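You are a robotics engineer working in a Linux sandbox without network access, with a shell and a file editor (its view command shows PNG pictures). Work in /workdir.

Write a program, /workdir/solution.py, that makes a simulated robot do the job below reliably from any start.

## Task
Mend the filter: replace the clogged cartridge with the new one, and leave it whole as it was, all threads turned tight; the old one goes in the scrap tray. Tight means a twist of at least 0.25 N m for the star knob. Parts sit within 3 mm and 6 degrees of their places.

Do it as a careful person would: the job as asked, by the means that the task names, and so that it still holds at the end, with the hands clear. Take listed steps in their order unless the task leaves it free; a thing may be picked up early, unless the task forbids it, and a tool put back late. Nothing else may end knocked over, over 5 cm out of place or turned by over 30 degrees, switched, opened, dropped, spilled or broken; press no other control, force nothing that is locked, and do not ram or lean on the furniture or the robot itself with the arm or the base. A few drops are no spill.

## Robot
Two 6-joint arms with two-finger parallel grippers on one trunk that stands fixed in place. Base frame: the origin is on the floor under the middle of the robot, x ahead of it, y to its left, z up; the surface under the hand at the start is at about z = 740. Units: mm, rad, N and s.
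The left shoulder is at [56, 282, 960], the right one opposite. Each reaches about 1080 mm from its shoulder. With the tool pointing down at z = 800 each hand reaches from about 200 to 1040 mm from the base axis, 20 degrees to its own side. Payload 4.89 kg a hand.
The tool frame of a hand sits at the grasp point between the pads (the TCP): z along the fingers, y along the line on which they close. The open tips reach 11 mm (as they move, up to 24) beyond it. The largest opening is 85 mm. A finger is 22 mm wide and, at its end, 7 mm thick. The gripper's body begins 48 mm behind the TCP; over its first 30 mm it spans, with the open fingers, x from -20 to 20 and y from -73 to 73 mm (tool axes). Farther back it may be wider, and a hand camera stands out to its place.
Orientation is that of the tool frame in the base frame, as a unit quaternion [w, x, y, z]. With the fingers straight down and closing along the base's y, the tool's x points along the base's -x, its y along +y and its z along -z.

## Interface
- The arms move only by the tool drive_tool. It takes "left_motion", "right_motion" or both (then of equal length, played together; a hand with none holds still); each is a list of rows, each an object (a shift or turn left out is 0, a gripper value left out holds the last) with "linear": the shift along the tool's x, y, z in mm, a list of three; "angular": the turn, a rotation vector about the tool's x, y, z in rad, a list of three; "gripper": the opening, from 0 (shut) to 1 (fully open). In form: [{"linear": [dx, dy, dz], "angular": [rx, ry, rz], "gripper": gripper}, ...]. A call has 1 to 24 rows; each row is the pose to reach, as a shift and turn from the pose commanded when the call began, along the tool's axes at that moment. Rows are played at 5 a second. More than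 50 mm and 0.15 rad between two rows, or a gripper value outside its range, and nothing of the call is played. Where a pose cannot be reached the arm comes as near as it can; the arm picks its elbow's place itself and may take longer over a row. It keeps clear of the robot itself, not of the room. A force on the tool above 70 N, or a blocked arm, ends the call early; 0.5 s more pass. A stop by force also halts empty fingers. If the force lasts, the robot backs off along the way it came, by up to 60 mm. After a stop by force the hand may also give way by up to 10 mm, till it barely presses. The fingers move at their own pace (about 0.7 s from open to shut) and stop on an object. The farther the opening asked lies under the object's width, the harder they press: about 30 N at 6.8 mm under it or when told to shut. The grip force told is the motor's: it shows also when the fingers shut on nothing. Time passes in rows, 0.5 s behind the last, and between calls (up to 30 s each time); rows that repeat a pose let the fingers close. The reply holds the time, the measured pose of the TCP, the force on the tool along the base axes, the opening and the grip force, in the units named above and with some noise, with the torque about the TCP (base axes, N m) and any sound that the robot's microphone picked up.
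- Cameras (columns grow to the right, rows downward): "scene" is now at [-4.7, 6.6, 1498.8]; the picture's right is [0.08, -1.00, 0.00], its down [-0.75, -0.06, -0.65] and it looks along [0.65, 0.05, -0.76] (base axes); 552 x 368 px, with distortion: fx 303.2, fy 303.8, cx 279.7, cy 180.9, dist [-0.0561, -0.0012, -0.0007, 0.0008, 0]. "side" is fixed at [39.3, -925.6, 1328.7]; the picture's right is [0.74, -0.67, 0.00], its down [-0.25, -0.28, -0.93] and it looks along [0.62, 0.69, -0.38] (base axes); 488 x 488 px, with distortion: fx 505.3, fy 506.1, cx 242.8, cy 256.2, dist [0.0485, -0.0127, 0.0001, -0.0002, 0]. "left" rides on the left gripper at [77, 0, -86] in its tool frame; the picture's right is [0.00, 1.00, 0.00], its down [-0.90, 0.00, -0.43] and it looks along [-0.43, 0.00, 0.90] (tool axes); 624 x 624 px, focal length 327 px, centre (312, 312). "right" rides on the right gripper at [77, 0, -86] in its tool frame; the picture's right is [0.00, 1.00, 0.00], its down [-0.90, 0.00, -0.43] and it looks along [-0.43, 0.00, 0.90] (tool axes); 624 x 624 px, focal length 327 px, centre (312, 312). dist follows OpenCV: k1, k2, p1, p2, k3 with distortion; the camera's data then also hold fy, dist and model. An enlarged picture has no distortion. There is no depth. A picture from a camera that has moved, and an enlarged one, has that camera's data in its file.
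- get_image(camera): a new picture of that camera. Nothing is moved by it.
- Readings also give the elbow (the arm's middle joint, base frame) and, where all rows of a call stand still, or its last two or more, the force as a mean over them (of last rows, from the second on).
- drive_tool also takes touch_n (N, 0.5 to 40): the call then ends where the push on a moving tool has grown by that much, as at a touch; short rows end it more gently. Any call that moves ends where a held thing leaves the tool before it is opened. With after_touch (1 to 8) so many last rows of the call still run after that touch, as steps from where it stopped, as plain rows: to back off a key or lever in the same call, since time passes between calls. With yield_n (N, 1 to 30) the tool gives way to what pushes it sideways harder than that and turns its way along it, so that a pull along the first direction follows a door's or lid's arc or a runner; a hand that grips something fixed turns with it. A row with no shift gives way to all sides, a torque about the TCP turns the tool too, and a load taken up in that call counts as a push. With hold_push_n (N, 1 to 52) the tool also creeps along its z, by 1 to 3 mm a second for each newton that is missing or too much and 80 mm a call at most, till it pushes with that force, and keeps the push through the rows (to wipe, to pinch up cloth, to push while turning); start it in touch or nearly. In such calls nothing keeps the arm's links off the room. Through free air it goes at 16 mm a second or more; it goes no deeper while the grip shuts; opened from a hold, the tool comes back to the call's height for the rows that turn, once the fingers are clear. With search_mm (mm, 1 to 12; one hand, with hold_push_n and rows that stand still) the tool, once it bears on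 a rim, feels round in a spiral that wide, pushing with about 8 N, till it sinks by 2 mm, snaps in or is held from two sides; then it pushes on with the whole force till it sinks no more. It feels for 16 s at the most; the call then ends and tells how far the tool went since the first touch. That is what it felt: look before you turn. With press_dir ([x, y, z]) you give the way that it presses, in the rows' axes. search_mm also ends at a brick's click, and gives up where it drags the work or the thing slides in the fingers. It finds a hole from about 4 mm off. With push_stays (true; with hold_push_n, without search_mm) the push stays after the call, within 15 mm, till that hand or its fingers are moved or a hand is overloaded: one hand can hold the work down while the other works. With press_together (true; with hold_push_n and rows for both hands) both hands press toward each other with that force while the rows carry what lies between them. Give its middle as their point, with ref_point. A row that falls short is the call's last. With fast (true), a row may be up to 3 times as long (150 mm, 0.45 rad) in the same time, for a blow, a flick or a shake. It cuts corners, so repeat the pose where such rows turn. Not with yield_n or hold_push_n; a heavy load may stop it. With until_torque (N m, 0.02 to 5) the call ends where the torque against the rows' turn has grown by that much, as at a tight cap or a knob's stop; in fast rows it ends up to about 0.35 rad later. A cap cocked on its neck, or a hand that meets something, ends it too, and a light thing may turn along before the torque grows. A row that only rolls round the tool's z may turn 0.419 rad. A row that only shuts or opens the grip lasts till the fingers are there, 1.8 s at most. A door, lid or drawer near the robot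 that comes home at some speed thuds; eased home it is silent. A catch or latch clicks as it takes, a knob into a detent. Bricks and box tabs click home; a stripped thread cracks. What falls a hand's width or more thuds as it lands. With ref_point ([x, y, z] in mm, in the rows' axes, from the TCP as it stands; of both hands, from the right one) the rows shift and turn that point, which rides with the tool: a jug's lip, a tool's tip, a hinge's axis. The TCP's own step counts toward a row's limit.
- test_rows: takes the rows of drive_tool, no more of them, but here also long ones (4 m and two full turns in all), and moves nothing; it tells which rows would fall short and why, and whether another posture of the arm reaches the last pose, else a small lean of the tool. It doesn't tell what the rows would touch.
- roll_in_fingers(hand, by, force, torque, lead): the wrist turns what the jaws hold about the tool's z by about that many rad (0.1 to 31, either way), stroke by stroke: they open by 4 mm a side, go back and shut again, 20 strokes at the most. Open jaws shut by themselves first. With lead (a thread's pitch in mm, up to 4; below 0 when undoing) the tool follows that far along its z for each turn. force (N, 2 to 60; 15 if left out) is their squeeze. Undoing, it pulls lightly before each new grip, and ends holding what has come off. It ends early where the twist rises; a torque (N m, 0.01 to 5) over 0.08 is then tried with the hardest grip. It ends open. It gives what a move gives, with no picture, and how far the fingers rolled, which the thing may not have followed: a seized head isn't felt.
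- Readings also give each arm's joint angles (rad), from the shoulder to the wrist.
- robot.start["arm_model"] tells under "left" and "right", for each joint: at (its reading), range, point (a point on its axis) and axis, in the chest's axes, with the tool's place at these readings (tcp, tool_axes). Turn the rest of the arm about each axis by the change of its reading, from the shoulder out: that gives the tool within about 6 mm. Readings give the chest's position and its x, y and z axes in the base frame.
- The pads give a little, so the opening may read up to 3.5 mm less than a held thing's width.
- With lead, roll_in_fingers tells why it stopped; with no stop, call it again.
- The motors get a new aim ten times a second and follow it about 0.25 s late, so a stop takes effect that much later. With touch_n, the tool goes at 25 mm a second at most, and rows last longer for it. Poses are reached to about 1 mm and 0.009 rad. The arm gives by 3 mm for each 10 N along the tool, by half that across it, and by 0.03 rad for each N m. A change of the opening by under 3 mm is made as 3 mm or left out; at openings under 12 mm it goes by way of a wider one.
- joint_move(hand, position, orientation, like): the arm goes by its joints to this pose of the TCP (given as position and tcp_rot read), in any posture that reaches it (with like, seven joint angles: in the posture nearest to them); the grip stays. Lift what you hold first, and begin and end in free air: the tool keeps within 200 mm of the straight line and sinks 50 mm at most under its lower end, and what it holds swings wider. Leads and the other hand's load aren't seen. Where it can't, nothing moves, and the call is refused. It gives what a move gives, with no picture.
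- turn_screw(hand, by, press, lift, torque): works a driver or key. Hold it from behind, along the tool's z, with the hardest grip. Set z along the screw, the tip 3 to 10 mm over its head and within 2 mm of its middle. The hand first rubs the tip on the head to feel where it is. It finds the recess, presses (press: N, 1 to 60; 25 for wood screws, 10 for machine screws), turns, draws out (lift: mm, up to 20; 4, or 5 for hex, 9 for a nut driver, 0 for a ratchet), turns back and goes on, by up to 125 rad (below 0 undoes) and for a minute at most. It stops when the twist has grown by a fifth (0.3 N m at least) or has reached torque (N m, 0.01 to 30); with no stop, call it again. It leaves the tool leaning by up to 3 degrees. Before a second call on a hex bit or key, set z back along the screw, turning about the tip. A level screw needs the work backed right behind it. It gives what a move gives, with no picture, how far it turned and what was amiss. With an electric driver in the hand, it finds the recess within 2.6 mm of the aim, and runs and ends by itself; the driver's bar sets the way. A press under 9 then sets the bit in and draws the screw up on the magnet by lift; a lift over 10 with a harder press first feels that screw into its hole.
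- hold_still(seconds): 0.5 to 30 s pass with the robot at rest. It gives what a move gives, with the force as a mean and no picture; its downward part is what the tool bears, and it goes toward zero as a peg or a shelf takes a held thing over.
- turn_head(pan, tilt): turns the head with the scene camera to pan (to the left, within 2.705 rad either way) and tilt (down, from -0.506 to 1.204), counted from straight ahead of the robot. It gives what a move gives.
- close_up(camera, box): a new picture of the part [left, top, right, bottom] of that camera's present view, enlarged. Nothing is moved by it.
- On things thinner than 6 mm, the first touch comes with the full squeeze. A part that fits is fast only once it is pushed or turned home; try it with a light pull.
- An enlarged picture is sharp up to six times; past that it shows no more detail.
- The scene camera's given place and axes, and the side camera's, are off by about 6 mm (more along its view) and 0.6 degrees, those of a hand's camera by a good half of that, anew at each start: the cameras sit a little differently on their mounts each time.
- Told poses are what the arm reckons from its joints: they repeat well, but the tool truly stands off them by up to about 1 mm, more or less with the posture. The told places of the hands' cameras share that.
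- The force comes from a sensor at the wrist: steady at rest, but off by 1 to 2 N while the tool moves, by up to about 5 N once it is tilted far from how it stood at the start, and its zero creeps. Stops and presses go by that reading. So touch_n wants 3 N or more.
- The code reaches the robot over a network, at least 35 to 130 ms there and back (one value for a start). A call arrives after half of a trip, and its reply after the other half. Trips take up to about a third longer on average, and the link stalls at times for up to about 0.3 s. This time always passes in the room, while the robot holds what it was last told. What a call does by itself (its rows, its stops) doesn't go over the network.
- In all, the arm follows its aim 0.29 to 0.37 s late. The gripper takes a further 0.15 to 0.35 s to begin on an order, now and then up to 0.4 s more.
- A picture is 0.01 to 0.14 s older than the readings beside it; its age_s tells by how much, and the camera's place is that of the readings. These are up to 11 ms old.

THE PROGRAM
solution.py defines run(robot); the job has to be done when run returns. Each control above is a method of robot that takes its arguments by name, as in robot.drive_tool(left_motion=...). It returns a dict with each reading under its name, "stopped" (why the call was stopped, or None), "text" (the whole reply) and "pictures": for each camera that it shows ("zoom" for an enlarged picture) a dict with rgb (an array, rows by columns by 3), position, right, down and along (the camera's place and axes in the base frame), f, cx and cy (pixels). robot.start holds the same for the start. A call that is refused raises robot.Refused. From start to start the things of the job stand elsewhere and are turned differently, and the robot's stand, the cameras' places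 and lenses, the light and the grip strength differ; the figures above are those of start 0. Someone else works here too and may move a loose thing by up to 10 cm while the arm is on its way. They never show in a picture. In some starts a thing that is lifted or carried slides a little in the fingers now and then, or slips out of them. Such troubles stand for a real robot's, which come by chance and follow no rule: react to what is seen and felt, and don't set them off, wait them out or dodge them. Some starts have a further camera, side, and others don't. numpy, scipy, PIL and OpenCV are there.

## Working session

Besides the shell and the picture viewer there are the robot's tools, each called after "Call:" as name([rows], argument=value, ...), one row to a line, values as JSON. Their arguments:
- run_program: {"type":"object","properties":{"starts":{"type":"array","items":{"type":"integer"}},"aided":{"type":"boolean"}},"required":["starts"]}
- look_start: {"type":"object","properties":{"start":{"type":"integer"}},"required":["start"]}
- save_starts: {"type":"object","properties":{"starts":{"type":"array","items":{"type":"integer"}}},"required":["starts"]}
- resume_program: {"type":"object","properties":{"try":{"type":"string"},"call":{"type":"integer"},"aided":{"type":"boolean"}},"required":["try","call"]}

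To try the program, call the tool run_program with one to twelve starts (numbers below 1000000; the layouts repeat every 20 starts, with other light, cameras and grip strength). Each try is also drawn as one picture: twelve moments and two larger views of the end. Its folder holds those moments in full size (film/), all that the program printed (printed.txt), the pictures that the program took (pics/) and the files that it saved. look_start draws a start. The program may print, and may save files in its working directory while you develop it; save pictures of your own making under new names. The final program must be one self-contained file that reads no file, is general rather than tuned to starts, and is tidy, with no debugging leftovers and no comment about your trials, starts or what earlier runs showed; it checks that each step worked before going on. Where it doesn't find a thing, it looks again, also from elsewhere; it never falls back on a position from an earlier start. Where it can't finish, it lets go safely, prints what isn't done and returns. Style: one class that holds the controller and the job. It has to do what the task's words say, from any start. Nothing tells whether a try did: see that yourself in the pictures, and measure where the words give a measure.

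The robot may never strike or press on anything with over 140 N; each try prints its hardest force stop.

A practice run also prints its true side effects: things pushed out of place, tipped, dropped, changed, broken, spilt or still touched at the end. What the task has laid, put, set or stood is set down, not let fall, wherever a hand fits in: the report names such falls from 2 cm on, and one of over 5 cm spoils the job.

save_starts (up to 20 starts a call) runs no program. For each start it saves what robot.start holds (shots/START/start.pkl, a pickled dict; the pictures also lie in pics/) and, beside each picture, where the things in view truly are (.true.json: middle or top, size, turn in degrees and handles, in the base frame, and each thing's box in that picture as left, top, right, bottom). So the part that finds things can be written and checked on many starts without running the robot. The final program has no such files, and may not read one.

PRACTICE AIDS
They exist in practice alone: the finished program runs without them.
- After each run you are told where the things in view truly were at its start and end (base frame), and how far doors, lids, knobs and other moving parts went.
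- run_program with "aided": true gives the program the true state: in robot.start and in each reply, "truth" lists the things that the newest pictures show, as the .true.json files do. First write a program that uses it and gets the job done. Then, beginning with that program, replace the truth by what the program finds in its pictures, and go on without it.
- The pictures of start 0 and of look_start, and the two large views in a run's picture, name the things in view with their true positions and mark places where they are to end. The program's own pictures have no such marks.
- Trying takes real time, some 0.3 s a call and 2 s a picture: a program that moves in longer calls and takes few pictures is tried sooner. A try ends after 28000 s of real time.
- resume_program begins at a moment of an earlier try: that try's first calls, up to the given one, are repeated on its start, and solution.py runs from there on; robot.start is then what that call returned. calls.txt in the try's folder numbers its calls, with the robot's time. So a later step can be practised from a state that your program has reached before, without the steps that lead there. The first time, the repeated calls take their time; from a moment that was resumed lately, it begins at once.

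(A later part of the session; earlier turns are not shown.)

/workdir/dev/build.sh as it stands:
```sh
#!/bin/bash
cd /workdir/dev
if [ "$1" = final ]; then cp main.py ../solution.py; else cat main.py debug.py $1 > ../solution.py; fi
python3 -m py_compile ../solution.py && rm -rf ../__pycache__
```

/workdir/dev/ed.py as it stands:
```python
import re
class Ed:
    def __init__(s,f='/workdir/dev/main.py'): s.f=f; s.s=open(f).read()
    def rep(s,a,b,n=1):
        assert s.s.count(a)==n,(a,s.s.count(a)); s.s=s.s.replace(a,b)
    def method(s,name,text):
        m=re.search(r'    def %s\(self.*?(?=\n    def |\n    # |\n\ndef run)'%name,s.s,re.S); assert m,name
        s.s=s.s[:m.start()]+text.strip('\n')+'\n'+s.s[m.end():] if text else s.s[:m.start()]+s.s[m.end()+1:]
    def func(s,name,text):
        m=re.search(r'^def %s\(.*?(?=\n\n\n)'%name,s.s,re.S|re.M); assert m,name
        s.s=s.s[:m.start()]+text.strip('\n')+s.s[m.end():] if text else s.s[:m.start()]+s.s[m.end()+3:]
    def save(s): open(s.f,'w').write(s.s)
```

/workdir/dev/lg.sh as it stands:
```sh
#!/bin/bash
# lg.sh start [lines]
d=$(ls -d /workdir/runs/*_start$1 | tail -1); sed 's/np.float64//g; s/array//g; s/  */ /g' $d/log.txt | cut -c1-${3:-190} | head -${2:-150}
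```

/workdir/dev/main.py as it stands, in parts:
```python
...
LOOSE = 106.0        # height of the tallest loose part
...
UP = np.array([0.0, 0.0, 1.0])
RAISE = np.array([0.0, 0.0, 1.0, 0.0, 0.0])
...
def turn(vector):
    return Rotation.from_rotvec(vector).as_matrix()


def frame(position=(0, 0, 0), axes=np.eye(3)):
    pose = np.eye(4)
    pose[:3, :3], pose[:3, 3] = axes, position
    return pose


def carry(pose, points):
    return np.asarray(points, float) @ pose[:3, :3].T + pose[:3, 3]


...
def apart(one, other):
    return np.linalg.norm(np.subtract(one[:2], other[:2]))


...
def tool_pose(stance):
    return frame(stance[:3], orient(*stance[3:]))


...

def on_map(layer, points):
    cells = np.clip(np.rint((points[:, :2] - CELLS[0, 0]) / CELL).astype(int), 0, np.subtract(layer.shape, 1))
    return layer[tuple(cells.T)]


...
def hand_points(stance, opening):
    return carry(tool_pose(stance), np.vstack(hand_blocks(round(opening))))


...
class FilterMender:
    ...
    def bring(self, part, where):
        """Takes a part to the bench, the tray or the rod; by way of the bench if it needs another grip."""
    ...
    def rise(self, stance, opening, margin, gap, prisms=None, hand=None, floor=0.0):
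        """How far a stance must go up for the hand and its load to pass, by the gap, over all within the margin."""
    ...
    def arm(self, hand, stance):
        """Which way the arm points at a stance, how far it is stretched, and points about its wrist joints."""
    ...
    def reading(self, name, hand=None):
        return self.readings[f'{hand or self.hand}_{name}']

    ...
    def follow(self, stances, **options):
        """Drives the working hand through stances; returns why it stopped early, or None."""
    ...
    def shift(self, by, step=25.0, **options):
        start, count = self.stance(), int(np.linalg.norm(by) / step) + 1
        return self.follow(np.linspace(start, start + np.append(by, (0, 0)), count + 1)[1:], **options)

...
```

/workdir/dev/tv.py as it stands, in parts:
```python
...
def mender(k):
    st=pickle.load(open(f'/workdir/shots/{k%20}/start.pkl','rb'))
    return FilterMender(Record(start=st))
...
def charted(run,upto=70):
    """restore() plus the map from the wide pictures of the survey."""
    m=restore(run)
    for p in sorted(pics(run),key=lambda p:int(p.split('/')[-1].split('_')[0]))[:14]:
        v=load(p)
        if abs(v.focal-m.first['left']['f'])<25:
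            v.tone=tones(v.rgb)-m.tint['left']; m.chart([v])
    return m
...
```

```bash
cd /workdir/dev && cp main.py main_v3.py && cat > p1.py <<'EOF'
from ed import Ed
e = Ed()
e.rep('''def on_map(layer, points):''', '''def arch(values):
    """The lowest arch over some values that keeps their ends."""
    values = np.array(values, float)
    for _ in range(len(values) ** 2):
        values[1:-1] = np.maximum(values[1:-1], (values[:-2] + values[2:]) / 2)
    return values


def on_map(layer, points):''')
e.method('travel', '''    def route(self, start, goal):
        """Stances over all that stands, or may have been put, on the way; drawn in where the arm would overreach."""
        count = int(max(apart(start, goal) / 25, np.linalg.norm((goal - start)[3:]) / 0.1)) + 1
        opening, floor = self.reading('gripper_width'), LOOSE if count > 1 else 0.0

        def raised(stances):
            heights = arch([stance[2] + max(0.0, self.rise(stance, opening, 20.0, 14.0, floor=floor)) for stance in stances])
            return stances + np.outer(heights - stances[:, 2], RAISE)

        path = raised(np.linspace(start, goal, count + 1))
        arms = [self.arm(self.hand, stance) for stance in path]
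        pulls = arch([0, *(1.2 * max(0.0, arm.stretch - 800) for arm in arms[1:-1]), 0])
        path[:, :2] -= pulls[:, None] * [(np.cos(arm.bearing), np.sin(arm.bearing)) for arm in arms]
        return raised(path) if pulls.any() else path

    def travel(self, goal):
        """Goes to a stance by a safe route, and comes down to it by touch."""
        start = self.stance()
        path = self.route(start, goal)
        stop = self.follow([stance for a, b in zip([start, *path], path) if np.linalg.norm(b - a) > 1e-3
                            for stance in np.linspace(a, b, int(np.linalg.norm((b - a)[:3]) / 36) + 2)[1:]])
        if not stop and path[-1, 2] > goal[2] + 1:
            stop = self.shift(UP * (goal[2] - path[-1, 2]), 10.0, touch_n=8)
        if stop:
            raise RuntimeError(stop)
''')
e.save()
EOF
python3 p1.py && cat tv.py | head -60 && tail -40 main.py
```

```text
import json,sys,glob; sys.path.insert(0,'/workdir/dev')
from main import *
import main
from PIL import Image
np.set_printoptions(precision=2,suppress=True,linewidth=200)
def load(path,mount=np.eye(4),tint=None):
    j=json.load(open(path.replace('.png','.json'))); rgb=np.array(Image.open(path).convert('RGB'))
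    A=Rotation.from_matrix(np.array([j['right'],j['down'],j['along']]).T).as_matrix()
    told=frame(j['position'],A)
    return Record(camera=j.get('camera'),told=told,pose=told@mount,focal=j['f'],centre=np.array([j['cx'],j['cy']]),rgb=rgb,log=np.log(rgb.astype(np.float32)+15),blurred={},
       tone=tones(rgb)-(mat_tone(rgb) if tint is None else tint),j=j)
def draw(v,items,scale=1.5,crop=False):
    im=cv2.resize(v.rgb,None,fx=scale,fy=scale,interpolation=cv2.INTER_CUBIC); U=[]
    for shape,pose in items:
        P,_=outline(shape,carry(np.linalg.inv(pose),v.pose[:3,3]))
        for u in project(v,carry(pose,P))*scale-0.5:
            if abs(u).max()<1e4: cv2.circle(im,(int(u[0]*16),int(u[1]*16)),18,(255,0,255),-1,cv2.LINE_AA,4); U.append(u)
    if crop and U:
        U=np.array(U); c=(U.min(0)+U.max(0))/2; r=int((U.max(0)-U.min(0)).max()*0.58)+5
        im=cv2.resize(cv2.getRectSubPix(im,(2*r,2*r),tuple(c)),(crop,crop),interpolation=cv2.INTER_AREA if 2*r>crop else cv2.INTER_CUBIC)
    return im
def tile(ims,cols,out='/workdir/pics/m.png'):
    ims=list(ims)+[np.zeros_like(ims[0])]*(-len(ims)%cols)
    Image.fromarray(np.vstack([np.hstack(ims[i:i+cols]) for i in range(0,len(ims),cols)])).save(out)
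def truth(k,name='filter bowl'):
    for f in glob.glob(f'/workdir/shots/{k%20}/pics/*.true.json'):
        for t in json.load(open(f))['things']:
            if t['name']==name: return np.array(t.get('centre') or t['top'])
import pickle
def mender(k):
    st=pickle.load(open(f'/workdir/shots/{k%20}/start.pkl','rb'))
    return FilterMender(Record(start=st))
def pics(run): return sorted(glob.glob(f'/workdir/runs/{run}/pics/*zoom.png'))
def tint(run,cam): return mat_tone(np.array(Image.open(f'/workdir/runs/{run}/pics/000_{cam}.png').convert('RGB')))
def masked(v,names):
    im=v.rgb.copy(); k=coloured(v,names)>0.5; im[k]=im[k]//2+np.uint8([127,127,0]); return im
import re
def restore(run):
    """A FilterMender with the calibration that a run found."""
    k=int(run.split('start')[1]); m=mender(k)
    for cam in ('left','right','scene'): m.tint[cam]=tint(run,cam)
    for l in open(f'/workdir/runs/{run}/log.txt'):
        g=re.match(r'\s+filter (\w+) \[(.*?)\] yaw (\S+).*mount \[(.*?)\]',l)
        if g:
            h=g[1]; d=np.array(g[4].split(),float); m.mount[h]=frame(d[:3],turn(d[3:]/1e3)); m.hand=h
            m.stand_filter(frame(np.array(g[2].split(),float),turn(UP*float(g[3]))))
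    return m
def vw(m,run,n,cam):
    cl=[int(l.split()[0]) for l in open(f'/workdir/runs/{run}/calls.txt') if 'close_up' in l]
    P=sorted(pics(run),key=lambda p:int(p.split('/')[-1].split('_')[0]))
    v=load(P[cl.index(n)],m.mount[cam],m.tint[cam]); v.camera=cam; return v
def charted(run,upto=70):
    """restore() plus the map from the wide pictures of the survey."""
    m=restore(run)
    for p in sorted(pics(run),key=lambda p:int(p.split('/')[-1].split('_')[0]))[:14]:
        v=load(p)
        if abs(v.focal-m.first['left']['f'])<25:
            v.tone=tones(v.rgb)-m.tint['left']; m.chart([v])
    return m
def lay(part,c,axis):
    def move(self, by, step=25.0):
        stop = self.shift(by, step)
        if stop:
            raise RuntimeError(stop)

    def clear(self, floor=0.0):
        """Lifts the hand straight up from whatever stands around it, and over a height above the bench."""
        needed = self.rise(self.stance(), self.reading('gripper_width'), 20.0, 25.0, floor=floor)
        if needed > 1:
            self.move(UP * needed)

    def route(self, start, goal):
        """Stances over all that stands, or may have been put, on the way; drawn in where the arm would overreach."""
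        count = int(max(apart(start, goal) / 25, np.linalg.norm((goal - start)[3:]) / 0.1)) + 1
        opening, floor = self.reading('gripper_width'), LOOSE if count > 1 else 0.0

        def raised(stances):
            heights = arch([stance[2] + max(0.0, self.rise(stance, opening, 20.0, 14.0, floor=floor)) for stance in stances])
            return stances + np.outer(heights - stances[:, 2], RAISE)

        path = raised(np.linspace(start, goal, count + 1))
        arms = [self.arm(self.hand, stance) for stance in path]
        pulls = arch([0, *(1.2 * max(0.0, arm.stretch - 800) for arm in arms[1:-1]), 0])
        path[:, :2] -= pulls[:, None] * [(np.cos(arm.bearing), np.sin(arm.bearing)) for arm in arms]
        return raised(path) if pulls.any() else path

    def travel(self, goal):
        """Goes to a stance by a safe route, and comes down to it by touch."""
        start = self.stance()
        path = self.route(start, goal)
        stop = self.follow([stance for a, b in zip([start, *path], path) if np.linalg.norm(b - a) > 1e-3
                            for stance in np.linspace(a, b, int(np.linalg.norm((b - a)[:3]) / 36) + 2)[1:]])
        if not stop and path[-1, 2] > goal[2] + 1:
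            stop = self.shift(UP * (goal[2] - path[-1, 2]), 10.0, touch_n=8)
        if stop:
            raise RuntimeError(stop)


def run(robot):
    FilterMender(robot).mend()
```

```bash
cd /workdir/dev && cat > t_route.py <<'EOF'
from tv import *
m = charted('025_start0'); m.hand='left'
print(m.arm('left', np.array([553.8,-211.4,930.3,-0.78,-0.36])).stretch)
p = m.route(np.array([532.02,-210.45,891.08,-2.73,0.6]), np.array([569.46,-213.48,910.5,0.47,-0.98]))
for s in p[::2]: print(s, round(m.arm('left', s).stretch))
EOF
python3 t_route.py; grep -h "SHORT" /workdir/runs/02[2-5]*/log.txt | cut -c1-220 | sed 's/  */ /g' | head -40
```

```text
816.060303480283
[ 532.02 -210.45  891.08   -2.73    0.6 ] 743
[ 529.64 -207.5   894.9    -2.55    0.51] 709
[ 527.36 -204.41  898.73   -2.37    0.42] 683
[ 525.25 -201.09  902.55   -2.2     0.34] 666
[ 523.35 -197.51  906.38   -2.02    0.25] 658
[ 521.67 -193.69  910.2    -1.84    0.16] 659
[ 520.14 -189.71  914.02   -1.66    0.07] 667
[ 518.66 -185.7   917.85   -1.49   -0.01] 681
[ 517.1  -181.8   921.67   -1.31   -0.1 ] 700
[ 515.33 -178.12  925.49   -1.13   -0.19] 721
[ 513.24 -174.76  929.32   -0.95   -0.28] 743
[ 510.78 -171.82  933.14   -0.77   -0.37] 762
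[ 507.9  -169.36  936.97   -0.6    -0.45] 778
[ 504.62 -167.43  940.79   -0.42   -0.54] 788
[ 500.96 -166.04  944.61   -0.24   -0.63] 790
[ 501.15 -168.19  948.44   -0.06   -0.72] 790
[ 509.66 -176.08  952.26    0.11   -0.8 ] 791
[ 528.36 -189.39  952.39    0.29   -0.89] 794
[ 569.46 -213.48  910.5     0.47   -0.98] 803
 SHORT the arm fell short left [755.2 370.92 990.98 -1.24 0.4 ] -> [ 273.3 -321.4 986.05 -1.12 0.5 ] at [ 308.5 -268.9 987. -1.12 0.49] joints [1.025, 0.424, 0.0, 1.665, 2.58, 1.525, -0.089] top 9
 SHORT the arm fell short right [380.6 198.5 884.28 -0.08 0.7 ] -> [380.6 198.5 812.64 -0.08 0.7 ] at [380.5 198. 841.1 -0.08 0.7 ] joints [1.108, 0.707, 0.0, 1.688, 2.702, 2.213, 1.079] top 875.322310
 SHORT the arm fell short right [380.5 198. 841.1 -0.08 0.7 ] -> [380.6 198.58 812.89 -0.07 0.7 ] at [380.5 198.1 841.1 -0.08 0.7 ] joints [1.108, 0.707, 0.0, 1.688, 2.704, 2.213, 1.079] top 812.886677
 SHORT the arm fell short right [380.5 198.1 841.1 -0.08 0.7 ] -> [380.6 198.58 812.89 -0.07 0.7 ] at [380.5 198.1 841.1 -0.08 0.7 ] joints [1.108, 0.707, 0.0, 1.688, 2.704, 2.213, 1.079] top 812.886677
 SHORT the arm fell short right [380.5 198.1 841.1 -0.08 0.7 ] -> [380.6 198.58 812.89 -0.07 0.7 ] at [380.5 198.1 841.1 -0.08 0.7 ] joints [1.108, 0.707, 0.0, 1.688, 2.704, 2.213, 1.079] top 812.886677
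 SHORT the arm fell short right [380.5 198.1 841.1 -0.08 0.7 ] -> [380.6 198.58 812.89 -0.07 0.7 ] at [380.5 198.1 841.2 -0.08 0.7 ] joints [1.108, 0.707, 0.0, 1.688, 2.704, 2.213, 1.079] top 812.886677
 SHORT the arm fell short right [380.5 198.1 841.2 -0.08 0.7 ] -> [380.6 198.58 812.89 -0.07 0.7 ] at [380.5 198.1 841.1 -0.08 0.7 ] joints [1.108, 0.707, 0.0, 1.688, 2.702, 2.213, 1.079] top 812.886677
 SHORT the arm fell short left [742.9 100.1 801.3 0.69 -0. ] -> [769.12 121.75 801.3 0.69 -0. ] at [769.3 121.6 775.3 0.69 -0. ] joints [0.223, 0.885, 0.0, 1.257, 2.138, 1.569, 0.911] top 801.3 []
 SHORT the arm fell short left [ 532.02 -210.45 891.08 -2.73 0.6 ] -> [ 569.46 -213.48 910.5 0.47 -0.98] at [ 553.8 -211.4 930.3 -0.78 -0.36] joints [0.742, 1.227, 0.0, 0.113, 0.983, 1.581, -0.037]
 SHORT the arm fell short left [ 553.8 -211.4 930.3 -0.78 -0.36] -> [ 568.98 -211.93 912.42 0.87 -0.98] at [ 552.8 -209.3 929.8 -0.73 -0.37] joints [0.737, 1.243, 0.0, 0.086, 0.956, 1.567, 0.003] 
 SHORT the arm fell short left [ 552.8 -209.3 929.8 -0.73 -0.37] -> [ 504.89 -179.79 912.57 0.84 -0.98] at [ 548.7 -206.4 928. -0.64 -0.4 ] joints [0.728, 1.237, 0.0, 0.098, 0.939, 1.536, 0.08] t
 SHORT the arm fell short left [ 548.7 -206.4 928. -0.64 -0.4 ] -> [ 600.78 -275.89 912.21 0.84 -0.98] at [ 548.9 -206.3 928.9 -0.62 -0.4 ] joints [0.726, 1.236, 0.0, 0.103, 0.941, 1.531, 0.094] 
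 SHORT the arm fell short left [ 548.9 -206.3 928.9 -0.62 -0.4 ] -> [ 598.64 -274.14 912.37 1.24 -0.98] at [ 548. -205.9 928. -0.58 -0.41] joints [0.721, 1.269, 0.0, 0.035, 0.895, 1.511, 0.133] 
 SHORT the arm fell short left [ 548. -205.9 928. -0.58 -0.41] -> [ 596.5 -273.79 912.25 1.64 -0.98] at [ 548.5 -206.1 926.9 -0.53 -0.42] joints [0.714, 1.262, 0.0, 0.052, 0.902, 1.491, 0.168] 
```

```bash
cd /workdir/dev && cat > p2.py <<'EOF'
from ed import Ed
e = Ed()
e.rep('''        steps += [(f'fit the {part.name}', self.bring, (part, 'rod')) for part in [self.new, *reversed(self.stack)]]
''', '''        steps += [(f'fit the {part.name}', self.bring, (part, 'rod')) for part in [self.new, *reversed(self.stack)]]
        steps += [('see that the clogged cartridge is still in the tray', self.review, ())]
''')
e.rep('''    def take_stock(self):
        """After a mishap: sees whether''', '''    def review(self):
        self.take_stock()
        self.bring(self.old, 'tray')

    def take_stock(self):
        """Sees whether''')
e.save()
EOF
python3 p2.py && awk '{ if (length($0) > 120) c++; if (length($0) > m) m = length($0) } END { print c, m }' main.py; python3 -m pyflakes main.py 2>&1 | head; ./build.sh x_drop.py
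```

```text
17 127
python3.13: No module named pyflakes
```

Call:
run_program(starts=[0,2,5,7,9,12,15,16,17], aided=true)

```text
start 0: the program ran to its end; ended at 1105 s after 400 calls; force stops 0; side effects: none; picture: runs/026_start0/film.png
truly, at the start (base frame, mm): new cartridge middle [509.0, -194.0, 769.0], turned -63.0 degrees; filter bowl middle [690.0, -50.0, 837.0], turned -90.0 degrees; sealing collar middle [690.0, -50.0, 894.0], turned -90.0 degrees; star knob middle [690.0, -50.0, 911.0], turned -90.0 degrees; scrap top [720.0, 230.0, 744.0], turned -90.0 degrees; scrap tray middle [720.0, 230.0, 755.0], turned -90.0 degrees
truly, at the end (base frame, mm): new cartridge middle [690.0, -50.0, 813.0], turned -144.0 degrees; filter bowl middle [690.0, -50.0, 837.0], turned -90.0 degrees; sealing collar middle [690.0, -50.0, 894.0], turned -73.0 degrees; star knob middle [690.0, -50.0, 911.0], turned 53.0 degrees; clogged cartridge middle [720.0, 230.0, 773.0], turned -91.0 degrees; scrap top [720.0, 230.0, 744.0], turned -90.0 degrees
The filter is mended.

start 2: the program ran to its end; ended at 1143 s after 404 calls; force stops 0; side effects: none; picture: runs/026_start2/film.png
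truly, at the start (base frame, mm): new cartridge middle [925.0, -77.0, 769.0], turned -92.0 degrees; filter bowl middle [790.0, -100.0, 837.0], turned -90.0 degrees; sealing collar middle [790.0, -100.0, 894.0], turned -90.0 degrees; star knob middle [790.0, -100.0, 911.0], turned -90.0 degrees; scrap top [820.0, 180.0, 744.0], turned -90.0 degrees
truly, at the end (base frame, mm): new cartridge middle [791.0, -100.0, 813.0], turned -77.0 degrees; filter bowl middle [790.0, -100.0, 837.0], turned -173.0 degrees; sealing collar middle [790.0, -100.0, 894.0], turned -90.0 degrees; star knob middle [790.0, -100.0, 911.0], turned 116.0 degrees; clogged cartridge middle [822.0, 179.0, 773.0], turned -74.0 degrees; scrap top [820.0, 180.0, 744.0], turned -90.0 degrees
The filter is mended.

start 5: the program ran to its end; ended at 1144 s after 396 calls; force stops 0; side effects: none; picture: runs/026_start5/film.png
truly, at the start (base frame, mm): new cartridge middle [805.0, -36.0, 769.0], turned -149.0 degrees; filter bowl middle [790.0, -150.0, 837.0], turned -90.0 degrees; sealing collar middle [790.0, -150.0, 894.0], turned -90.0 degrees; star knob middle [790.0, -150.0, 911.0], turned -90.0 degrees; scrap top [820.0, 130.0, 744.0], turned -90.0 degrees
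truly, at the end (base frame, mm): new cartridge middle [791.0, -150.0, 813.0], turned -157.0 degrees; filter bowl middle [790.0, -149.0, 837.0], turned 49.0 degrees; sealing collar middle [790.0, -150.0, 894.0], turned -91.0 degrees; star knob middle [790.0, -150.0, 911.0], turned 55.0 degrees; clogged cartridge middle [820.0, 130.0, 773.0], turned -77.0 degrees; scrap top [820.0, 130.0, 744.0], turned -90.0 degrees
The filter is mended.

start 7: the program ran to its end; ended at 1263 s after 435 calls; force stops 0; side effects: none; picture: runs/026_start7/film.png
truly, at the start (base frame, mm): new cartridge middle [549.0, -330.0, 769.0], turned -154.0 degrees; filter bowl middle [640.0, -100.0, 837.0], turned -90.0 degrees; sealing collar middle [640.0, -100.0, 894.0], turned -90.0 degrees; star knob middle [640.0, -100.0, 911.0], turned -90.0 degrees; scrap top [670.0, 180.0, 744.0], turned -90.0 degrees; leaflet middle [827.0, -415.0, 873.0], turned -107.0 degrees
truly, at the end (base frame, mm): new cartridge middle [641.0, -100.0, 813.0], turned -125.0 degrees; filter bowl middle [640.0, -101.0, 837.0], turned -88.0 degrees; sealing collar middle [640.0, -100.0, 894.0], turned -88.0 degrees; star knob middle [640.0, -100.0, 911.0], turned 22.0 degrees; clogged cartridge middle [672.0, 182.0, 773.0], turned -71.0 degrees; scrap top [671.0, 188.0, 744.0], turned -92.0 degrees
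The filter is mended.

start 9: the program ran to its end; ended at 1123 s after 389 calls; force stops 0; side effects: none; picture: runs/026_start9/film.png
truly, at the start (base frame, mm): new cartridge middle [651.0, -167.0, 769.0], turned 59.0 degrees; filter bowl middle [640.0, -50.0, 837.0], turned -90.0 degrees; sealing collar middle [640.0, -50.0, 894.0], turned -90.0 degrees; star knob middle [640.0, -50.0, 911.0], turned -90.0 degrees; scrap top [670.0, 230.0, 744.0], turned -90.0 degrees; leaflet middle [872.0, -338.0, 873.0], turned -93.0 degrees; scrap tray middle [670.0, 230.0, 755.0], turned -90.0 degrees
truly, at the end (base frame, mm): new cartridge middle [640.0, -50.0, 813.0], turned 66.0 degrees; filter bowl middle [640.0, -50.0, 837.0], turned -22.0 degrees; sealing collar middle [640.0, -50.0, 894.0], turned -99.0 degrees; star knob middle [640.0, -50.0, 911.0], turned 109.0 degrees; clogged cartridge middle [671.0, 230.0, 773.0], turned -89.0 degrees; scrap top [670.0, 230.0, 744.0], turned -90.0 degrees
The filter is mended.

start 12: the program ran to its end; ended at 1353 s after 467 calls; force stops 0; side effects: none; picture: runs/026_start12/film.png
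truly, at the start (base frame, mm): new cartridge middle [467.0, -34.0, 769.0], turned -175.0 degrees; filter bowl middle [640.0, 50.0, 837.0], turned -90.0 degrees; sealing collar middle [640.0, 50.0, 894.0], turned -90.0 degrees; star knob middle [640.0, 50.0, 911.0], turned -90.0 degrees; scrap top [670.0, 330.0, 744.0], turned -90.0 degrees; leaflet middle [753.0, -273.0, 873.0], turned -86.0 degrees; scrap tray middle [670.0, 330.0, 755.0], turned -90.0 degrees
truly, at the end (base frame, mm): new cartridge middle [640.0, 50.0, 813.0], turned -42.0 degrees; filter bowl middle [640.0, 50.0, 837.0], turned -90.0 degrees; sealing collar middle [640.0, 50.0, 894.0], turned -91.0 degrees; star knob middle [640.0, 50.0, 911.0], turned 62.0 degrees; clogged cartridge middle [670.0, 331.0, 773.0], turned 40.0 degrees; scrap top [670.0, 330.0, 744.0], turned -90.0 degrees
The filter is mended.

start 15: the program ran to its end; ended at 1173 s after 400 calls; force stops 0; side effects: none; picture: runs/026_start15/film.png
truly, at the start (base frame, mm): new cartridge middle [625.0, -241.0, 769.0], turned 40.0 degrees; filter bowl middle [690.0, -50.0, 837.0], turned -90.0 degrees; sealing collar middle [690.0, -50.0, 894.0], turned -90.0 degrees; star knob middle [690.0, -50.0, 911.0], turned -90.0 degrees; scrap top [720.0, 230.0, 744.0], turned -90.0 degrees; scrap tray middle [720.0, 230.0, 755.0], turned -90.0 degrees
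truly, at the end (base frame, mm): new cartridge middle [691.0, -50.0, 813.0], turned 55.0 degrees; filter bowl middle [690.0, -50.0, 837.0], turned -1.0 degrees; sealing collar middle [690.0, -50.0, 894.0], turned -89.0 degrees; star knob middle [690.0, -50.0, 911.0], turned 28.0 degrees; clogged cartridge middle [720.0, 229.0, 773.0], turned -73.0 degrees; scrap top [720.0, 230.0, 744.0], turned -90.0 degrees
The filter is mended.

start 16: the program ran to its end; ended at 1295 s after 402 calls; force stops 3, the hardest at 491 N; side effects: of bowl on the floor; of washer on the floor; pressed on bench filter with the arm or base; picture: runs/026_start16/film.png
truly, at the start (base frame, mm): new cartridge middle [680.0, -250.0, 769.0], turned 93.0 degrees; filter bowl middle [740.0, -50.0, 837.0], turned -90.0 degrees; sealing collar middle [740.0, -50.0, 894.0], turned -90.0 degrees; star knob middle [740.0, -50.0, 911.0], turned -90.0 degrees; scrap top [770.0, 230.0, 744.0], turned -90.0 degrees; scrap tray middle [770.0, 230.0, 755.0], turned -90.0 degrees
truly, at the end (base frame, mm): new cartridge middle [680.0, -250.0, 769.0], turned 93.0 degrees; swarf magnet middle [740.0, -50.0, 848.0], turned -85.0 degrees; spacer sleeve middle [740.0, -50.0, 863.0], turned -95.0 degrees; filter bowl middle [1049.0, -745.0, 30.0], turned -21.0 degrees; sealing collar middle [-1508.0, -1898.0, 13.0], turned -17.0 degrees; star knob middle [579.0, -56.0, 753.0], turned 39.0 degrees; clogged cartridge middle [740.0, -50.0, 813.0], turned -98.0 degrees; scrap top [770.0, 230.0, 744.0], turned -90.0 degrees
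Stopped: the sealing collar cannot be found. Not done: take off the sealing collar; take off the filter bowl; take off the spacer sleeve; take off the swarf magnet; put the clogged cartridge in the scrap tray; fit the new cartridge; fit the swarf magnet; fit the spacer sleeve; fit the filter bowl; fit the sealing collar; fit the star knob; see that the clogged cartridge is still in the tray.

start 17: the program ran to its end; ended at 858 s after 258 calls; force stops 0; side effects: none; picture: runs/026_start17/film.png
truly, at the start (base frame, mm): new cartridge middle [717.0, -173.0, 769.0], turned -96.0 degrees; filter bowl middle [790.0, 0.0, 837.0], turned -90.0 degrees; sealing collar middle [790.0, 0.0, 894.0], turned -90.0 degrees; star knob middle [790.0, 0.0, 911.0], turned -90.0 degrees; scrap top [820.0, 280.0, 744.0], turned -90.0 degrees
truly, at the end (base frame, mm): new cartridge middle [717.0, -173.0, 769.0], turned -96.0 degrees; filter bowl middle [790.0, 0.0, 837.0], turned -90.0 degrees; sealing collar middle [755.0, 72.0, 747.0], turned -133.0 degrees; star knob middle [643.0, -7.0, 753.0], turned -23.0 degrees; scrap top [820.0, 280.0, 744.0], turned -90.0 degrees
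Stopped: no hand can get at the sealing collar. Not done: take off the sealing collar; take off the filter bowl; take off the spacer sleeve; take off the swarf magnet; put the clogged cartridge in the scrap tray; fit the new cartridge; fit the swarf magnet; fit the spacer sleeve; fit the filter bowl; fit the sealing collar; fit the star knob; see that the clogged cartridge is still in the tray.
```

```bash
cd /workdir/dev && ./lg.sh 16 200 300 | tail -n +10 | head -60
```

```text
 views_of [ 692. -244. 769.17] 0.0 t 109.2 n 46 left
 fit new cartridge 3 OK edges 0.74 fill 0.97 [ 679.04 -249.08 768.97] lean 0.001 err [-0.96 0.92 -0.03] tilt 0 n 54 cpu 4.3
bring star knob bench t 132.0 n 54 right
 plan star knob bench -> right [740.34 -48.74 928.17 0.33 0. ] 56.8 bench cpu 0.1
 fit star knob 1 OK edges 0.89 fill 0.96 [739.18 -49.12 912.14] lean 0.014 err [-0.82 0.88 1.14] tilt 0 n 57 cpu 0.1
 call 60 roll_in_fingers {'hand': 'right', 'force': 20, 'by': -31, 'lead': -1.25} t 221.5 [740.9 -50.6 933.1] F [0.7, 0.0, 0.2] w 58.0 ingers rolled: -15.184;strokes: 6
 call 61 roll_in_fingers {'hand': 'right', 'force': 20, 'by': -31, 'lead': -1.25} t 289.1 [740.3 -50.2 936.4] F [0.1, -0.2, 0.1] w 58.0 ingers rolled: -12.566;strokes: 5
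 call 62 roll_in_fingers {'hand': 'right', 'force': 20, 'by': -31, 'lead': -1.25} t 354.1 [740.7 -50.4 944.9] F [0.5, -0.6, 0.0] w 38.0 ingers rolled: -12.566;strokes: 5;stopped: it has come off its thread and is still held
 set_down star knob bench t 355.2 n 63 right
 fit star knob 1 OK edges 0.82 fill 1.00 [740.06 -49.27 947.45] lean 0.012 err [0.06 0.73 1.45] tilt 2 n 65 cpu 0.2
 DROP star knob [582.51 -87.54 795.37 2.36 -1.1 ]
 call 68 drive_tool {} t 366.8 [ 741.1 -104.7 870.1] F [-150.2, -52.3, 39.5] w 49.5 eard: thud, thud;hardest press of base, trunk or arm so far: 428 N;stops so far: 1, the hardest at 491 N;stopped in row 1 (right hand): the force on the tool passed its limit at 491 N (the readings ar
 call 69 drive_tool {} t 367.4 [ 743.2 -114.1 865.8] F [-6.7, -68.1, 63.1] w 70.8 eard: thud;hardest press of base, trunk or arm so far: 428 N;stops so far: 2, the hardest at 491 N;stopped in row 1 (right hand): the force on the tool passed its limit at 226 N (the readings are from
 call 70 hold_still {'seconds': 2} t 368.9 [ 765.4 -110.1 869.1] F [-24.9, -31.3, 18.5] w 41.2 eard: thud, thud;hardest press of base, trunk or arm so far: 501 N;stops so far: 3, the hardest at 491 N;stopped (right hand): the force on the tool passed its limit at 241 N (the readings are from af
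 FAIL set_down the star knob slipped out of the jaws n 70
 recover t 368.9 n 70 right
bring star knob bench t 368.9 n 70 right
 take_stock t 368.9 n 70 right
 SHORT the arm fell short right [582.51 -87.54 795.37 2.36 -1.1 ] -> [ 420. -620. 1150. -0.4 0. ] at [ 522.6 -460.3 782.7 0.43 0.59] joints [-0.663, 0.447, 0.0, 2.574, 3.323, 1.056, -1.009] top 1150.0 []
 FAIL take_stock the arm fell short n 71
 recover t 374.8 n 71 right
bring star knob bench t 375.8 n 72 right
 take_stock t 375.8 n 72 right
 fit scrap tray 1 OK edges 0.77 fill 0.85 [769.98 231.08 755.36] lean 0.009 err [-0.02 1.08 0.36] tilt 0 n 75 cpu 0.1
 fit new cartridge 1 OK edges 0.80 fill 0.97 [ 678.69 -249.07 770.04] lean 0.001 err [-1.31 0.93 1.04] tilt 0 n 79 cpu 0.1
 find star knob t 395.9 n 79 right
 views_of [ 754.04 -118.86 869.2 ] 0.0 t 399.8 n 81 right
 fit star knob 3 NONE edges 0.34 fill 0.82 [725.22 -75.9 778.51] lean 2.152 err [192.22 127.1 23.51] tilt 52 n 88 cpu 9.0
 views_of [1124. 156. 753.56] 0.0 t 413.2 n 88 right
 fit star knob 2 NONE edges 0.32 fill 0.79 [1136.91 248.24 750.26] lean 0.791 err [603.91 451.24 -4.74] tilt 52 n 95 cpu 5.8
 views_of [ 540. -212. 753.17] 0.0 t 459.7 n 99 left
 fit star knob 3 OK edges 0.65 fill 0.99 [ 533.27 -201.32 754.08] lean 0.921 err [ 0.27 1.68 -0.92] tilt 52 n 106 cpu 9.7
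 plan star knob bench -> right [ 523.87 -202.89 767.9 0.17 0.3 ] 56.8 bench cpu 0.0
 fit star knob 1 OK edges 0.85 fill 1.00 [ 532.06 -202.22 756.01] lean 0.920 err [-0.94 0.78 1.01] tilt 52 n 112 cpu 0.1
 set_down star knob bench t 511.8 n 115 right
 fit star knob 1 OK edges 0.91 fill 1.00 [ 530.86 -201.09 875.94] lean 0.891 err [-1.14 0.91 0.94] tilt 52 n 117 cpu 0.1
 DROP star knob [ 513.2 -160.79 801.09 -0.76 -0.9 ]
 FAIL set_down the star knob slipped out of the jaws n 122
 recover t 528.3 n 122 right
bring star knob bench t 528.3 n 122 right
 take_stock t 528.3 n 122 right
 fit scrap tray 1 OK edges 0.76 fill 0.85 [769.94 231.03 755.36] lean 0.009 err [-0.06 1.03 0.36] tilt 0 n 125 cpu 0.0
 fit new cartridge 1 OK edges 0.79 fill 0.97 [ 678.74 -248.95 770.27] lean 0.002 err [-1.26 1.05 1.27] tilt 0 n 129 cpu 0.1
 find star knob t 550.0 n 129 right
 views_of [ 516. -164. 753.56] 0.0 t 553.9 n 131 right
 fit star knob 3 OK edges 0.66 fill 0.92 [ 515.2 -163.17 754.86] lean 0.905 err [-0.8 0.83 -0.14] tilt 52 n 138 cpu 7.5
 plan star knob bench -> right [ 522.78 -170.52 768.04 2.37 0.45] 56.8 bench cpu 0.1
 fit star knob 1 OK edges 0.91 fill 1.00 [ 515.89 -163.67 755.97] lean 0.922 err [-0.11 0.33 0.97] tilt 52 n 143 cpu 0.1
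 set_down star knob bench t 598.4 n 146 right
 fit star knob 1 OK edges 0.86 fill 1.00 [ 516.35 -164.64 875.98] lean 0.907 err [0.35 0.36 0.98] tilt 52 n 148 cpu 0.1
 call 151 drive_tool {'touch_n': 4} t 612.2 [581.2 -51.5 767.9] F [0.3, 0.2, 1.7] w 40.5 touch row 10 
 fit star knob 1 OK edges 0.83 fill 1.00 [578.65 -54.99 754.16] lean 0.006 err [-0.35 1.01 1.16] tilt 0 n 154 cpu 0.1
bring sealing collar bench t 615.1 n 154 right
 plan sealing collar bench -> right [740.34 -48.74 915.61 0.33 0. ] 42.0 bench cpu 0.1
 fit sealing collar 1 NONE edges 0.24 fill 0.00 [741.53 -48.59 892.42] lean 0.005 err [2249.53 1849.41 879.42] tilt 90 n 157 cpu 0.1
 find sealing collar t 620.6 n 157 right
 views_of [740.34 -48.74 894.17] 0.0 t 624.2 n 160 right
 fit sealing collar 3 NONE edges 0.33 fill 0.33 [743.12 -78.01 749.46] lean 1.071 err [2251.12 1819.99 736.46] tilt 90 n 167 cpu 4.1
 views_of [976. 640. 744.56] 0.0 t 637.7 n 167 right
 fit sealing collar 3 NONE edges 0.28 fill 0.53 [897.96 612.6 814.27] lean 1.166 err [2405.96 2510.6 801.27] tilt 90 n 175 cpu 4.0
```

View /workdir/runs/026_start16/film.png

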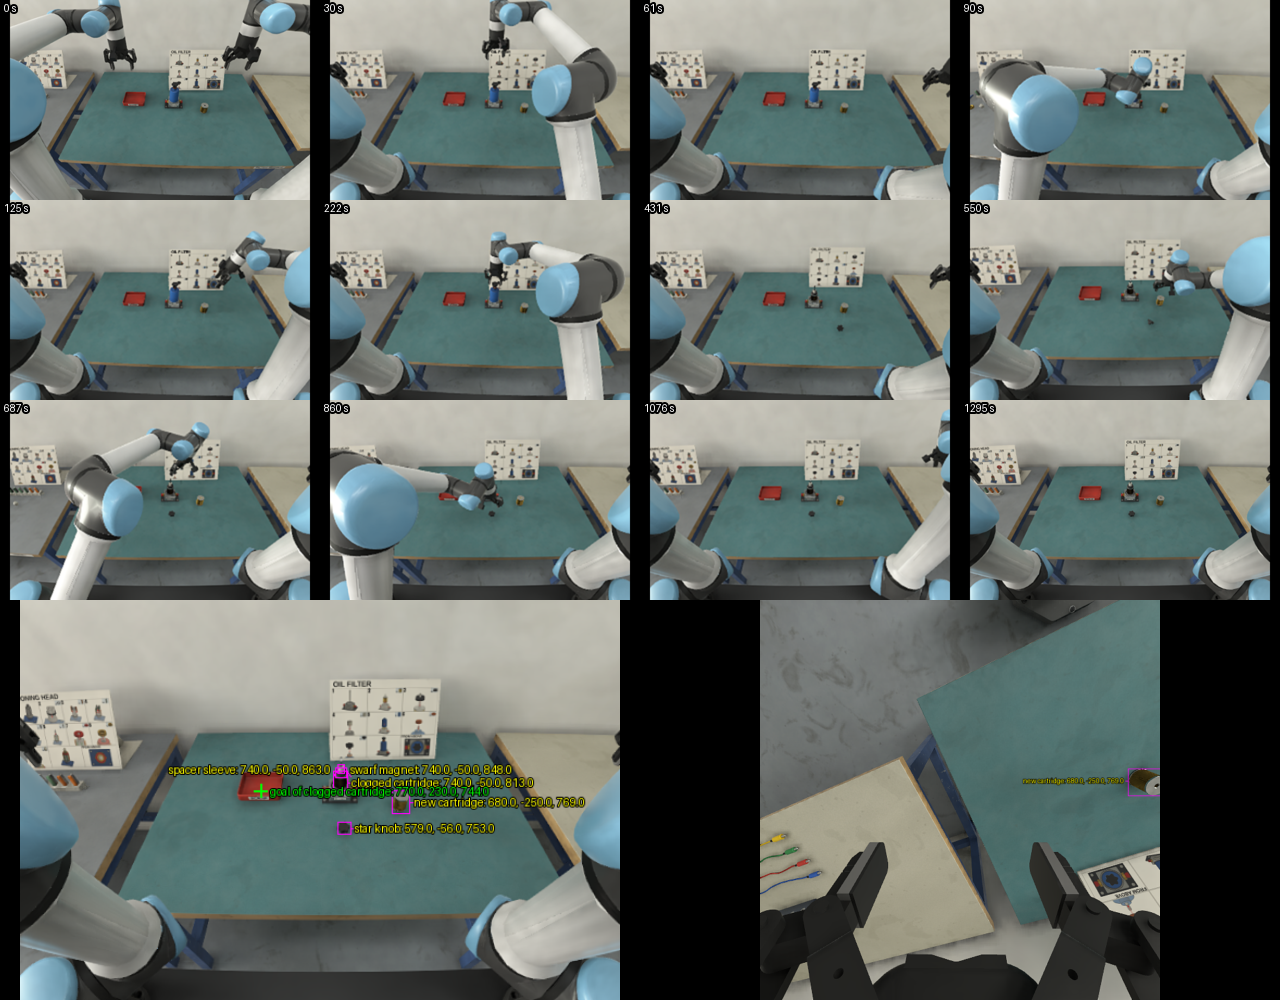

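```bash
cd /workdir/dev && sed -n 64,73p ../runs/026_start16/calls.txt | cut -c1-250; cat > ../solution.py <<'EOF'
import numpy as np
def run(robot):
    s = robot.start
    print(s['text'][:1500])
    print(s.get('arm_model'))
    r = robot.hold_still(seconds=0.5)
    print(r['right_position'], r['right_joint angles'], r['right_elbow'], r['stopped'])
    print(robot.test_rows(right_motion=[{'gripper': 1.0}])['text'][:600])
    r = robot.drive_tool(right_motion=[{'gripper': 1.0}])
    print(r['text'][:1800])
EOF
```

```text
64 356.2 s drive_tool
65 356.4 s close_up
66 360.2 s drive_tool
67 364.6 s drive_tool
68 366.8 s drive_tool
69 367.4 s drive_tool
70 368.9 s hold_still
71 374.8 s drive_tool
72 375.8 s drive_tool
73 379.5 s drive_tool
```

Call:
resume_program(try="026_start16", call=67, aided=true)

```text
start 16: the program ran to its end; ended at 368 s after 3 calls; force stops 1, the hardest at 487 N; side effects: pressed on bench filter with the arm or base; picture: runs/027_start16/film.png
truly, at the start (base frame, mm): new cartridge middle [680.0, -250.0, 769.0], turned 93.0 degrees; filter bowl middle [740.0, -50.0, 837.0], turned -90.0 degrees; sealing collar middle [740.0, -50.0, 894.0], turned -90.0 degrees; star knob middle [740.0, -50.0, 911.0], turned -90.0 degrees; scrap top [770.0, 230.0, 744.0], turned -90.0 degrees; scrap tray middle [770.0, 230.0, 755.0], turned -90.0 degrees
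truly, at the end (base frame, mm): new cartridge middle [680.0, -250.0, 769.0], turned 93.0 degrees; filter bowl middle [806.0, -162.0, 775.0], turned -100.0 degrees; sealing collar middle [882.0, -218.0, 748.0], turned 19.0 degrees; star knob middle [616.0, -139.0, 759.0], turned 25.0 degrees; clogged cartridge middle [740.0, -51.0, 813.0], turned -118.0 degrees; scrap top [770.0, 230.0, 744.0], turned -90.0 degrees; leaflet middle [1017.0, -230.0, 873.0], turned -93.0 degrees
, [540.6, 357.5, 390.0], [526.0, 231.3, 390.0], [625.3, 219.9, 290.0]], 'axis': [[0.0, 0.0, -1.0], [0.1147, 0.9934, 0.0], [0.0, 0.0, 0.0], [0.1147, 0.9934, 0.0], [-0.1147, -0.9934, 0.0], [0.9934, -0.1147, -0.0007], [0.0006, -0.001, 1.0]], 'slides': [False, False, False, False, False, False, False], 'tcp': [625.2, 220.1, 147.9], 'tool_axes': [[-1.0, 0.0007, 0.0006], [0.0007, 1.0, 0.001], [-0.0006, 0.001, -1.0]]}, 'right': {'at': [-0.04835, 0.06877, 0.0, 1.4961, 1.56451, 1.57097, -0.04747], 'range': [[-2.96706, 2.96706], [-1.65806, 1.95477], [0.0, 0.0], [0.03491, 2.86234], [-1.15192, 4.76475], [-2.96706, 2.96706], [-3.05433, 3.05433]], 'point': [[60.0, -420.0, 0.0], [66.7, -282.2, 0.0], [66.7, -282.2, 0.0], [89.5, -414.4, 424.0], [481.1, -433.3, 426.3], [487.2, -306.5, 426.3], [587.0, -311.3, 326.3]], 'axis': [[0.0, 0.0, 1.0], [0.0483, 0.9988, 0.0], [0.0, 0.0, 0.0], [0.0483, 0.9988, 0.0], [-0.0483, -0.9988, 0.0], [-0.9988, 0.0483, 0.0005], [-0.0005, -0.0002, -1.0]], 'slides': [False, False, False, False, False, False, False], 'tcp': [587.0, -311.4, 184.2], 'tool_axes': [[-1.0, 0.0009, 0.0005], [0.0009, 1.0, -0.0002], [-0.0005, -0.0002, -1.0]]}}
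[582.6, -87.8, 795.1] [0.698, 0.859, 0.0, 1.822, 2.861, 2.667, -1.772] [302.0, -208.0, 1237.0] None
every row is in reach
t: 367.8
left_position: [420.4, 626.2, 1146.3]
left_tcp_rot: [-0.004, -0.2, 0.98, -0.003]
left_contact_force: [-0.6, 5.2, -2.8]
left_mean force: [0.49, -0.51, -0.33]
left_ft_torque: [-0.53, -0.08, 0.03]
left_gripper_width: 85.2
left_grasp_force: 0.1
left_joint angles: [-0.84, -0.239, 0.0, 1.761, 1.517, 1.573, -0.436]
left_elbow: [-2.1, 341.1, 1373.1]
right_position: [783.1, -148.7, 1026.8]
right_tcp_rot: [0.054, 0.433, -0.612, 0.66]
right_contact_force: [51.2, -17.8, 8.9]
right_mean force: [6.63, -1.34, -6.72]
right_ft_torque: [0.42, -0.92, -1.39]
right_gripper_width: 78.0
right_grasp_force: 0.0
right_joint angles: [0.492, 0.871, 0.0, 1.26, 2.45, 3.007, -1.018]
right_elbow: [343.1, -260.0, 1234.0]
right joints allow a turn about the tool's z of: [0.0, 0.0]
the right forearm leant on something, up to 545 N
chest position: [0.8, 4.0, 960.0]
chest axes: [[1.0, 0.0005, -0.0009], [-0.0005, 1.0, -0.0042], [0.0009, 0.0042, 1.0]]
head pan, tilt: [0.033, 0.759]
hardest press of base, trunk or arm so far: 423 N
stops so far: 1, the hardest at 487 N
stopped in row 1 (right hand): the force on the tool passed its limit at 487 N (the readings are from after the stop); the commanded pose is now the measured one
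```

```bash
cd /workdir/dev && cp ../solution.py probe1.py && ./build.sh final && head -c 2500 ../runs/027_start16/printed.txt; ls ../runs/027_start16 ../runs/027_start16/film
```

```text
t: 364.6
left_position: [420.1, 619.3, 1151.0]
left_tcp_rot: [-0.001, -0.199, 0.98, 0.001]
left_contact_force: [0.7, -0.6, -0.4]
left_ft_torque: [0.08, 0.09, 0.0]
left_gripper_width: 85.2
left_grasp_force: 0.1
left_joint angles: [-0.836, -0.241, 0.0, 1.759, 1.517, 1.573, -0.435]
left_elbow: [-3.0, 339.9, 1373.0]
right_position: [582.6, -87.8, 795.2]
right_tcp_rot: [0.2, 0.787, -0.325, 0.484]
right_contact_force: [0.3, -0.8, 2.6]
right_ft_torque: [0.3, 0.26, 0.11]
right_gripper_width: 38.0
right_grasp_force: 36.1
right_joint angles: [0.698, 0.859, 0.0, 1.822, 2.861, 2.667, -1.772]
right_elbow: [302.0, -208.0, 1237.0]
right joints allow a turn about the tool's z of: [4.712, -1.222]
chest position: [0.2, 0.2, 959.8]
chest axes: [[1.0, 0.0, 0.0], [0.0, 1.0, 0.0], [0.0, 0.0, 1.0]]
head pan, tilt: [0.033, 0.759]
{'left': {'at': [0.11502, 0.22148, 0.0, 1.41215, 1.63293, 1.57167, 0.11414], 'range': [[-2.96706, 2.96706], [-1.65806, 1.95477], [0.0, 0.0], [0.03491, 2.86234], [-1.15192, 4.76475], [-2.96706, 2.96706], [-3.05433, 3.05433]], 'point': [[60.0, 420.0, 0.0], [44.2, 282.9, 0.0], [44.2, 282.9, 0.0], [151.9, 402.3, 414.6], [540.6, 357.5, 390.0], [526.0, 231.3, 390.0], [625.3, 219.9, 290.0]], 'axis': [[0.0, 0.0, -1.0], [0.1147, 0.9934, 0.0], [0.0, 0.0, 0.0], [0.1147, 0.9934, 0.0], [-0.1147, -0.9934, 0.0], [0.9934, -0.1147, -0.0007], [0.0006, -0.001, 1.0]], 'slides': [False, False, False, False, False, False, False], 'tcp': [625.2, 220.1, 147.9], 'tool_axes': [[-1.0, 0.0007, 0.0006], [0.0007, 1.0, 0.001], [-0.0006, 0.001, -1.0]]}, 'right': {'at': [-0.04835, 0.06877, 0.0, 1.4961, 1.56451, 1.57097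, -0.04747], 'range': [[-2.96706, 2.96706], [-1.65806, 1.95477], [0.0, 0.0], [0.03491, 2.86234], [-1.15192, 4.76475], [-2.96706, 2.96706], [-3.05433, 3.05433]], 'point': [[60.0, -420.0, 0.0], [66.7, -282.2, 0.0], [66.7, -282.2, 0.0], [89.5, -414.4, 424.0], [481.1, -433.3, 426.3], [487.2, -306.5, 426.3], [587.0, -311.3, 326.3]], 'axis': [[0.0, 0.0, 1.0], [0.0483, 0.9988, 0.0], [0.0, 0.0, 0.0], [0.0483, 0.9988, 0.0], [-0.0483, -0.9988, 0.0], [-0.9988, 0.0483, 0.0005], [-0.0005, -0.0002, -1.0]], 'slides': [False, False, False, False, False, False, False], 'tcp': [587.0, -311.4, 184.2], 'tool_axes': [[-1.0, 0.0009, 0.0005], [0.0009, 1.0, -0.0002], [-0.0005, -0.0002, -1.0]]}}
[582.6, -87.8, 795.1] [0.698, 0.859, 0.0, 1.822, 2.861, 2.667, -1.772] [302.0, -208.0, 1237.0] None
every row is in reach
t: 367.8
left_position: [420.4, 626.2, 1146.3]
left_tcp_rot: [-0.004, -0.2, 0.98, -../runs/027_start16:
calls.txt
film
film.png
printed.txt
solution.py

../runs/027_start16/film:
00_0s.png
01_15s.png
02_30s.png
03_42s.png
04_61s.png
05_77s.png
06_98s.png
07_116s.png
08_132s.png
09_149s.png
10_289s.png
11_368s.png
```

```bash
cd /workdir/dev && cat > fk.py <<'EOF'
from tv import *
def fk(st, hand, q):
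    M = st['arm_model'][hand]; T = np.eye(4); pts = []
    for at, p, a, v in zip(M['at'], M['point'], M['axis'], q):
        pts.append(carry(T, p)); a = np.array(a)
        T = T @ frame(p) @ frame(axes=turn(a * (v - at))) @ frame(-np.array(p))
    pts.append(carry(T, M['tcp']))
    return np.array(pts) + st['chest position'], T[:3, :3] @ np.array(M['tool_axes']).T
if __name__ == '__main__':
    m = mender(16); st = m.robot.start
    P, R = fk(st, 'right', [0.698, 0.859, 0.0, 1.822, 2.861, 2.667, -1.772]); print(P); print(R)
    s = np.array([582.51, -87.54, 795.37, 2.36, -1.1]); a = m.arm('right', s); print(a.bearing, a.stretch, a.points.reshape(3, -1, 3).max(1) - [45, 45, 0])
    H = hand_points(s, 85); e, w = P[3], P[4]
    t = np.clip((H - e) @ (w - e) / ((w - e) @ (w - e)), 0, 1); d = np.linalg.norm(H - e - t[:, None] * (w - e), axis=1)
    print('nearest hand point to forearm axis', d.min(), carry(np.linalg.inv(tool_pose(s)), H[d.argmin()]))
EOF
python3 fk.py
```

```text
[[  60.2  -419.8   959.8 ]
 [ -28.44 -314.08  959.8 ]
 [ -28.44 -314.08  959.8 ]
 [ 302.23 -207.6  1237.45]
 [ 435.7   -95.57  886.24]
 [ 354.09    1.66  886.24]
 [ 492.83    2.04  859.14]
 [ 582.99  -87.25  795.19]]
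[[ 0.32 -0.7   0.63]
 [-0.32 -0.71 -0.63]
 [ 0.89 -0.   -0.45]]
0.6974076971083369 500.8159736064138 [[ 429.43   64.38  905.14]
 [ 353.99    1.18  887.42]
 [ 440.05 -101.54  887.42]]
nearest hand point to forearm axis 63.31042418516962 [ 19.  73. -80.]
```

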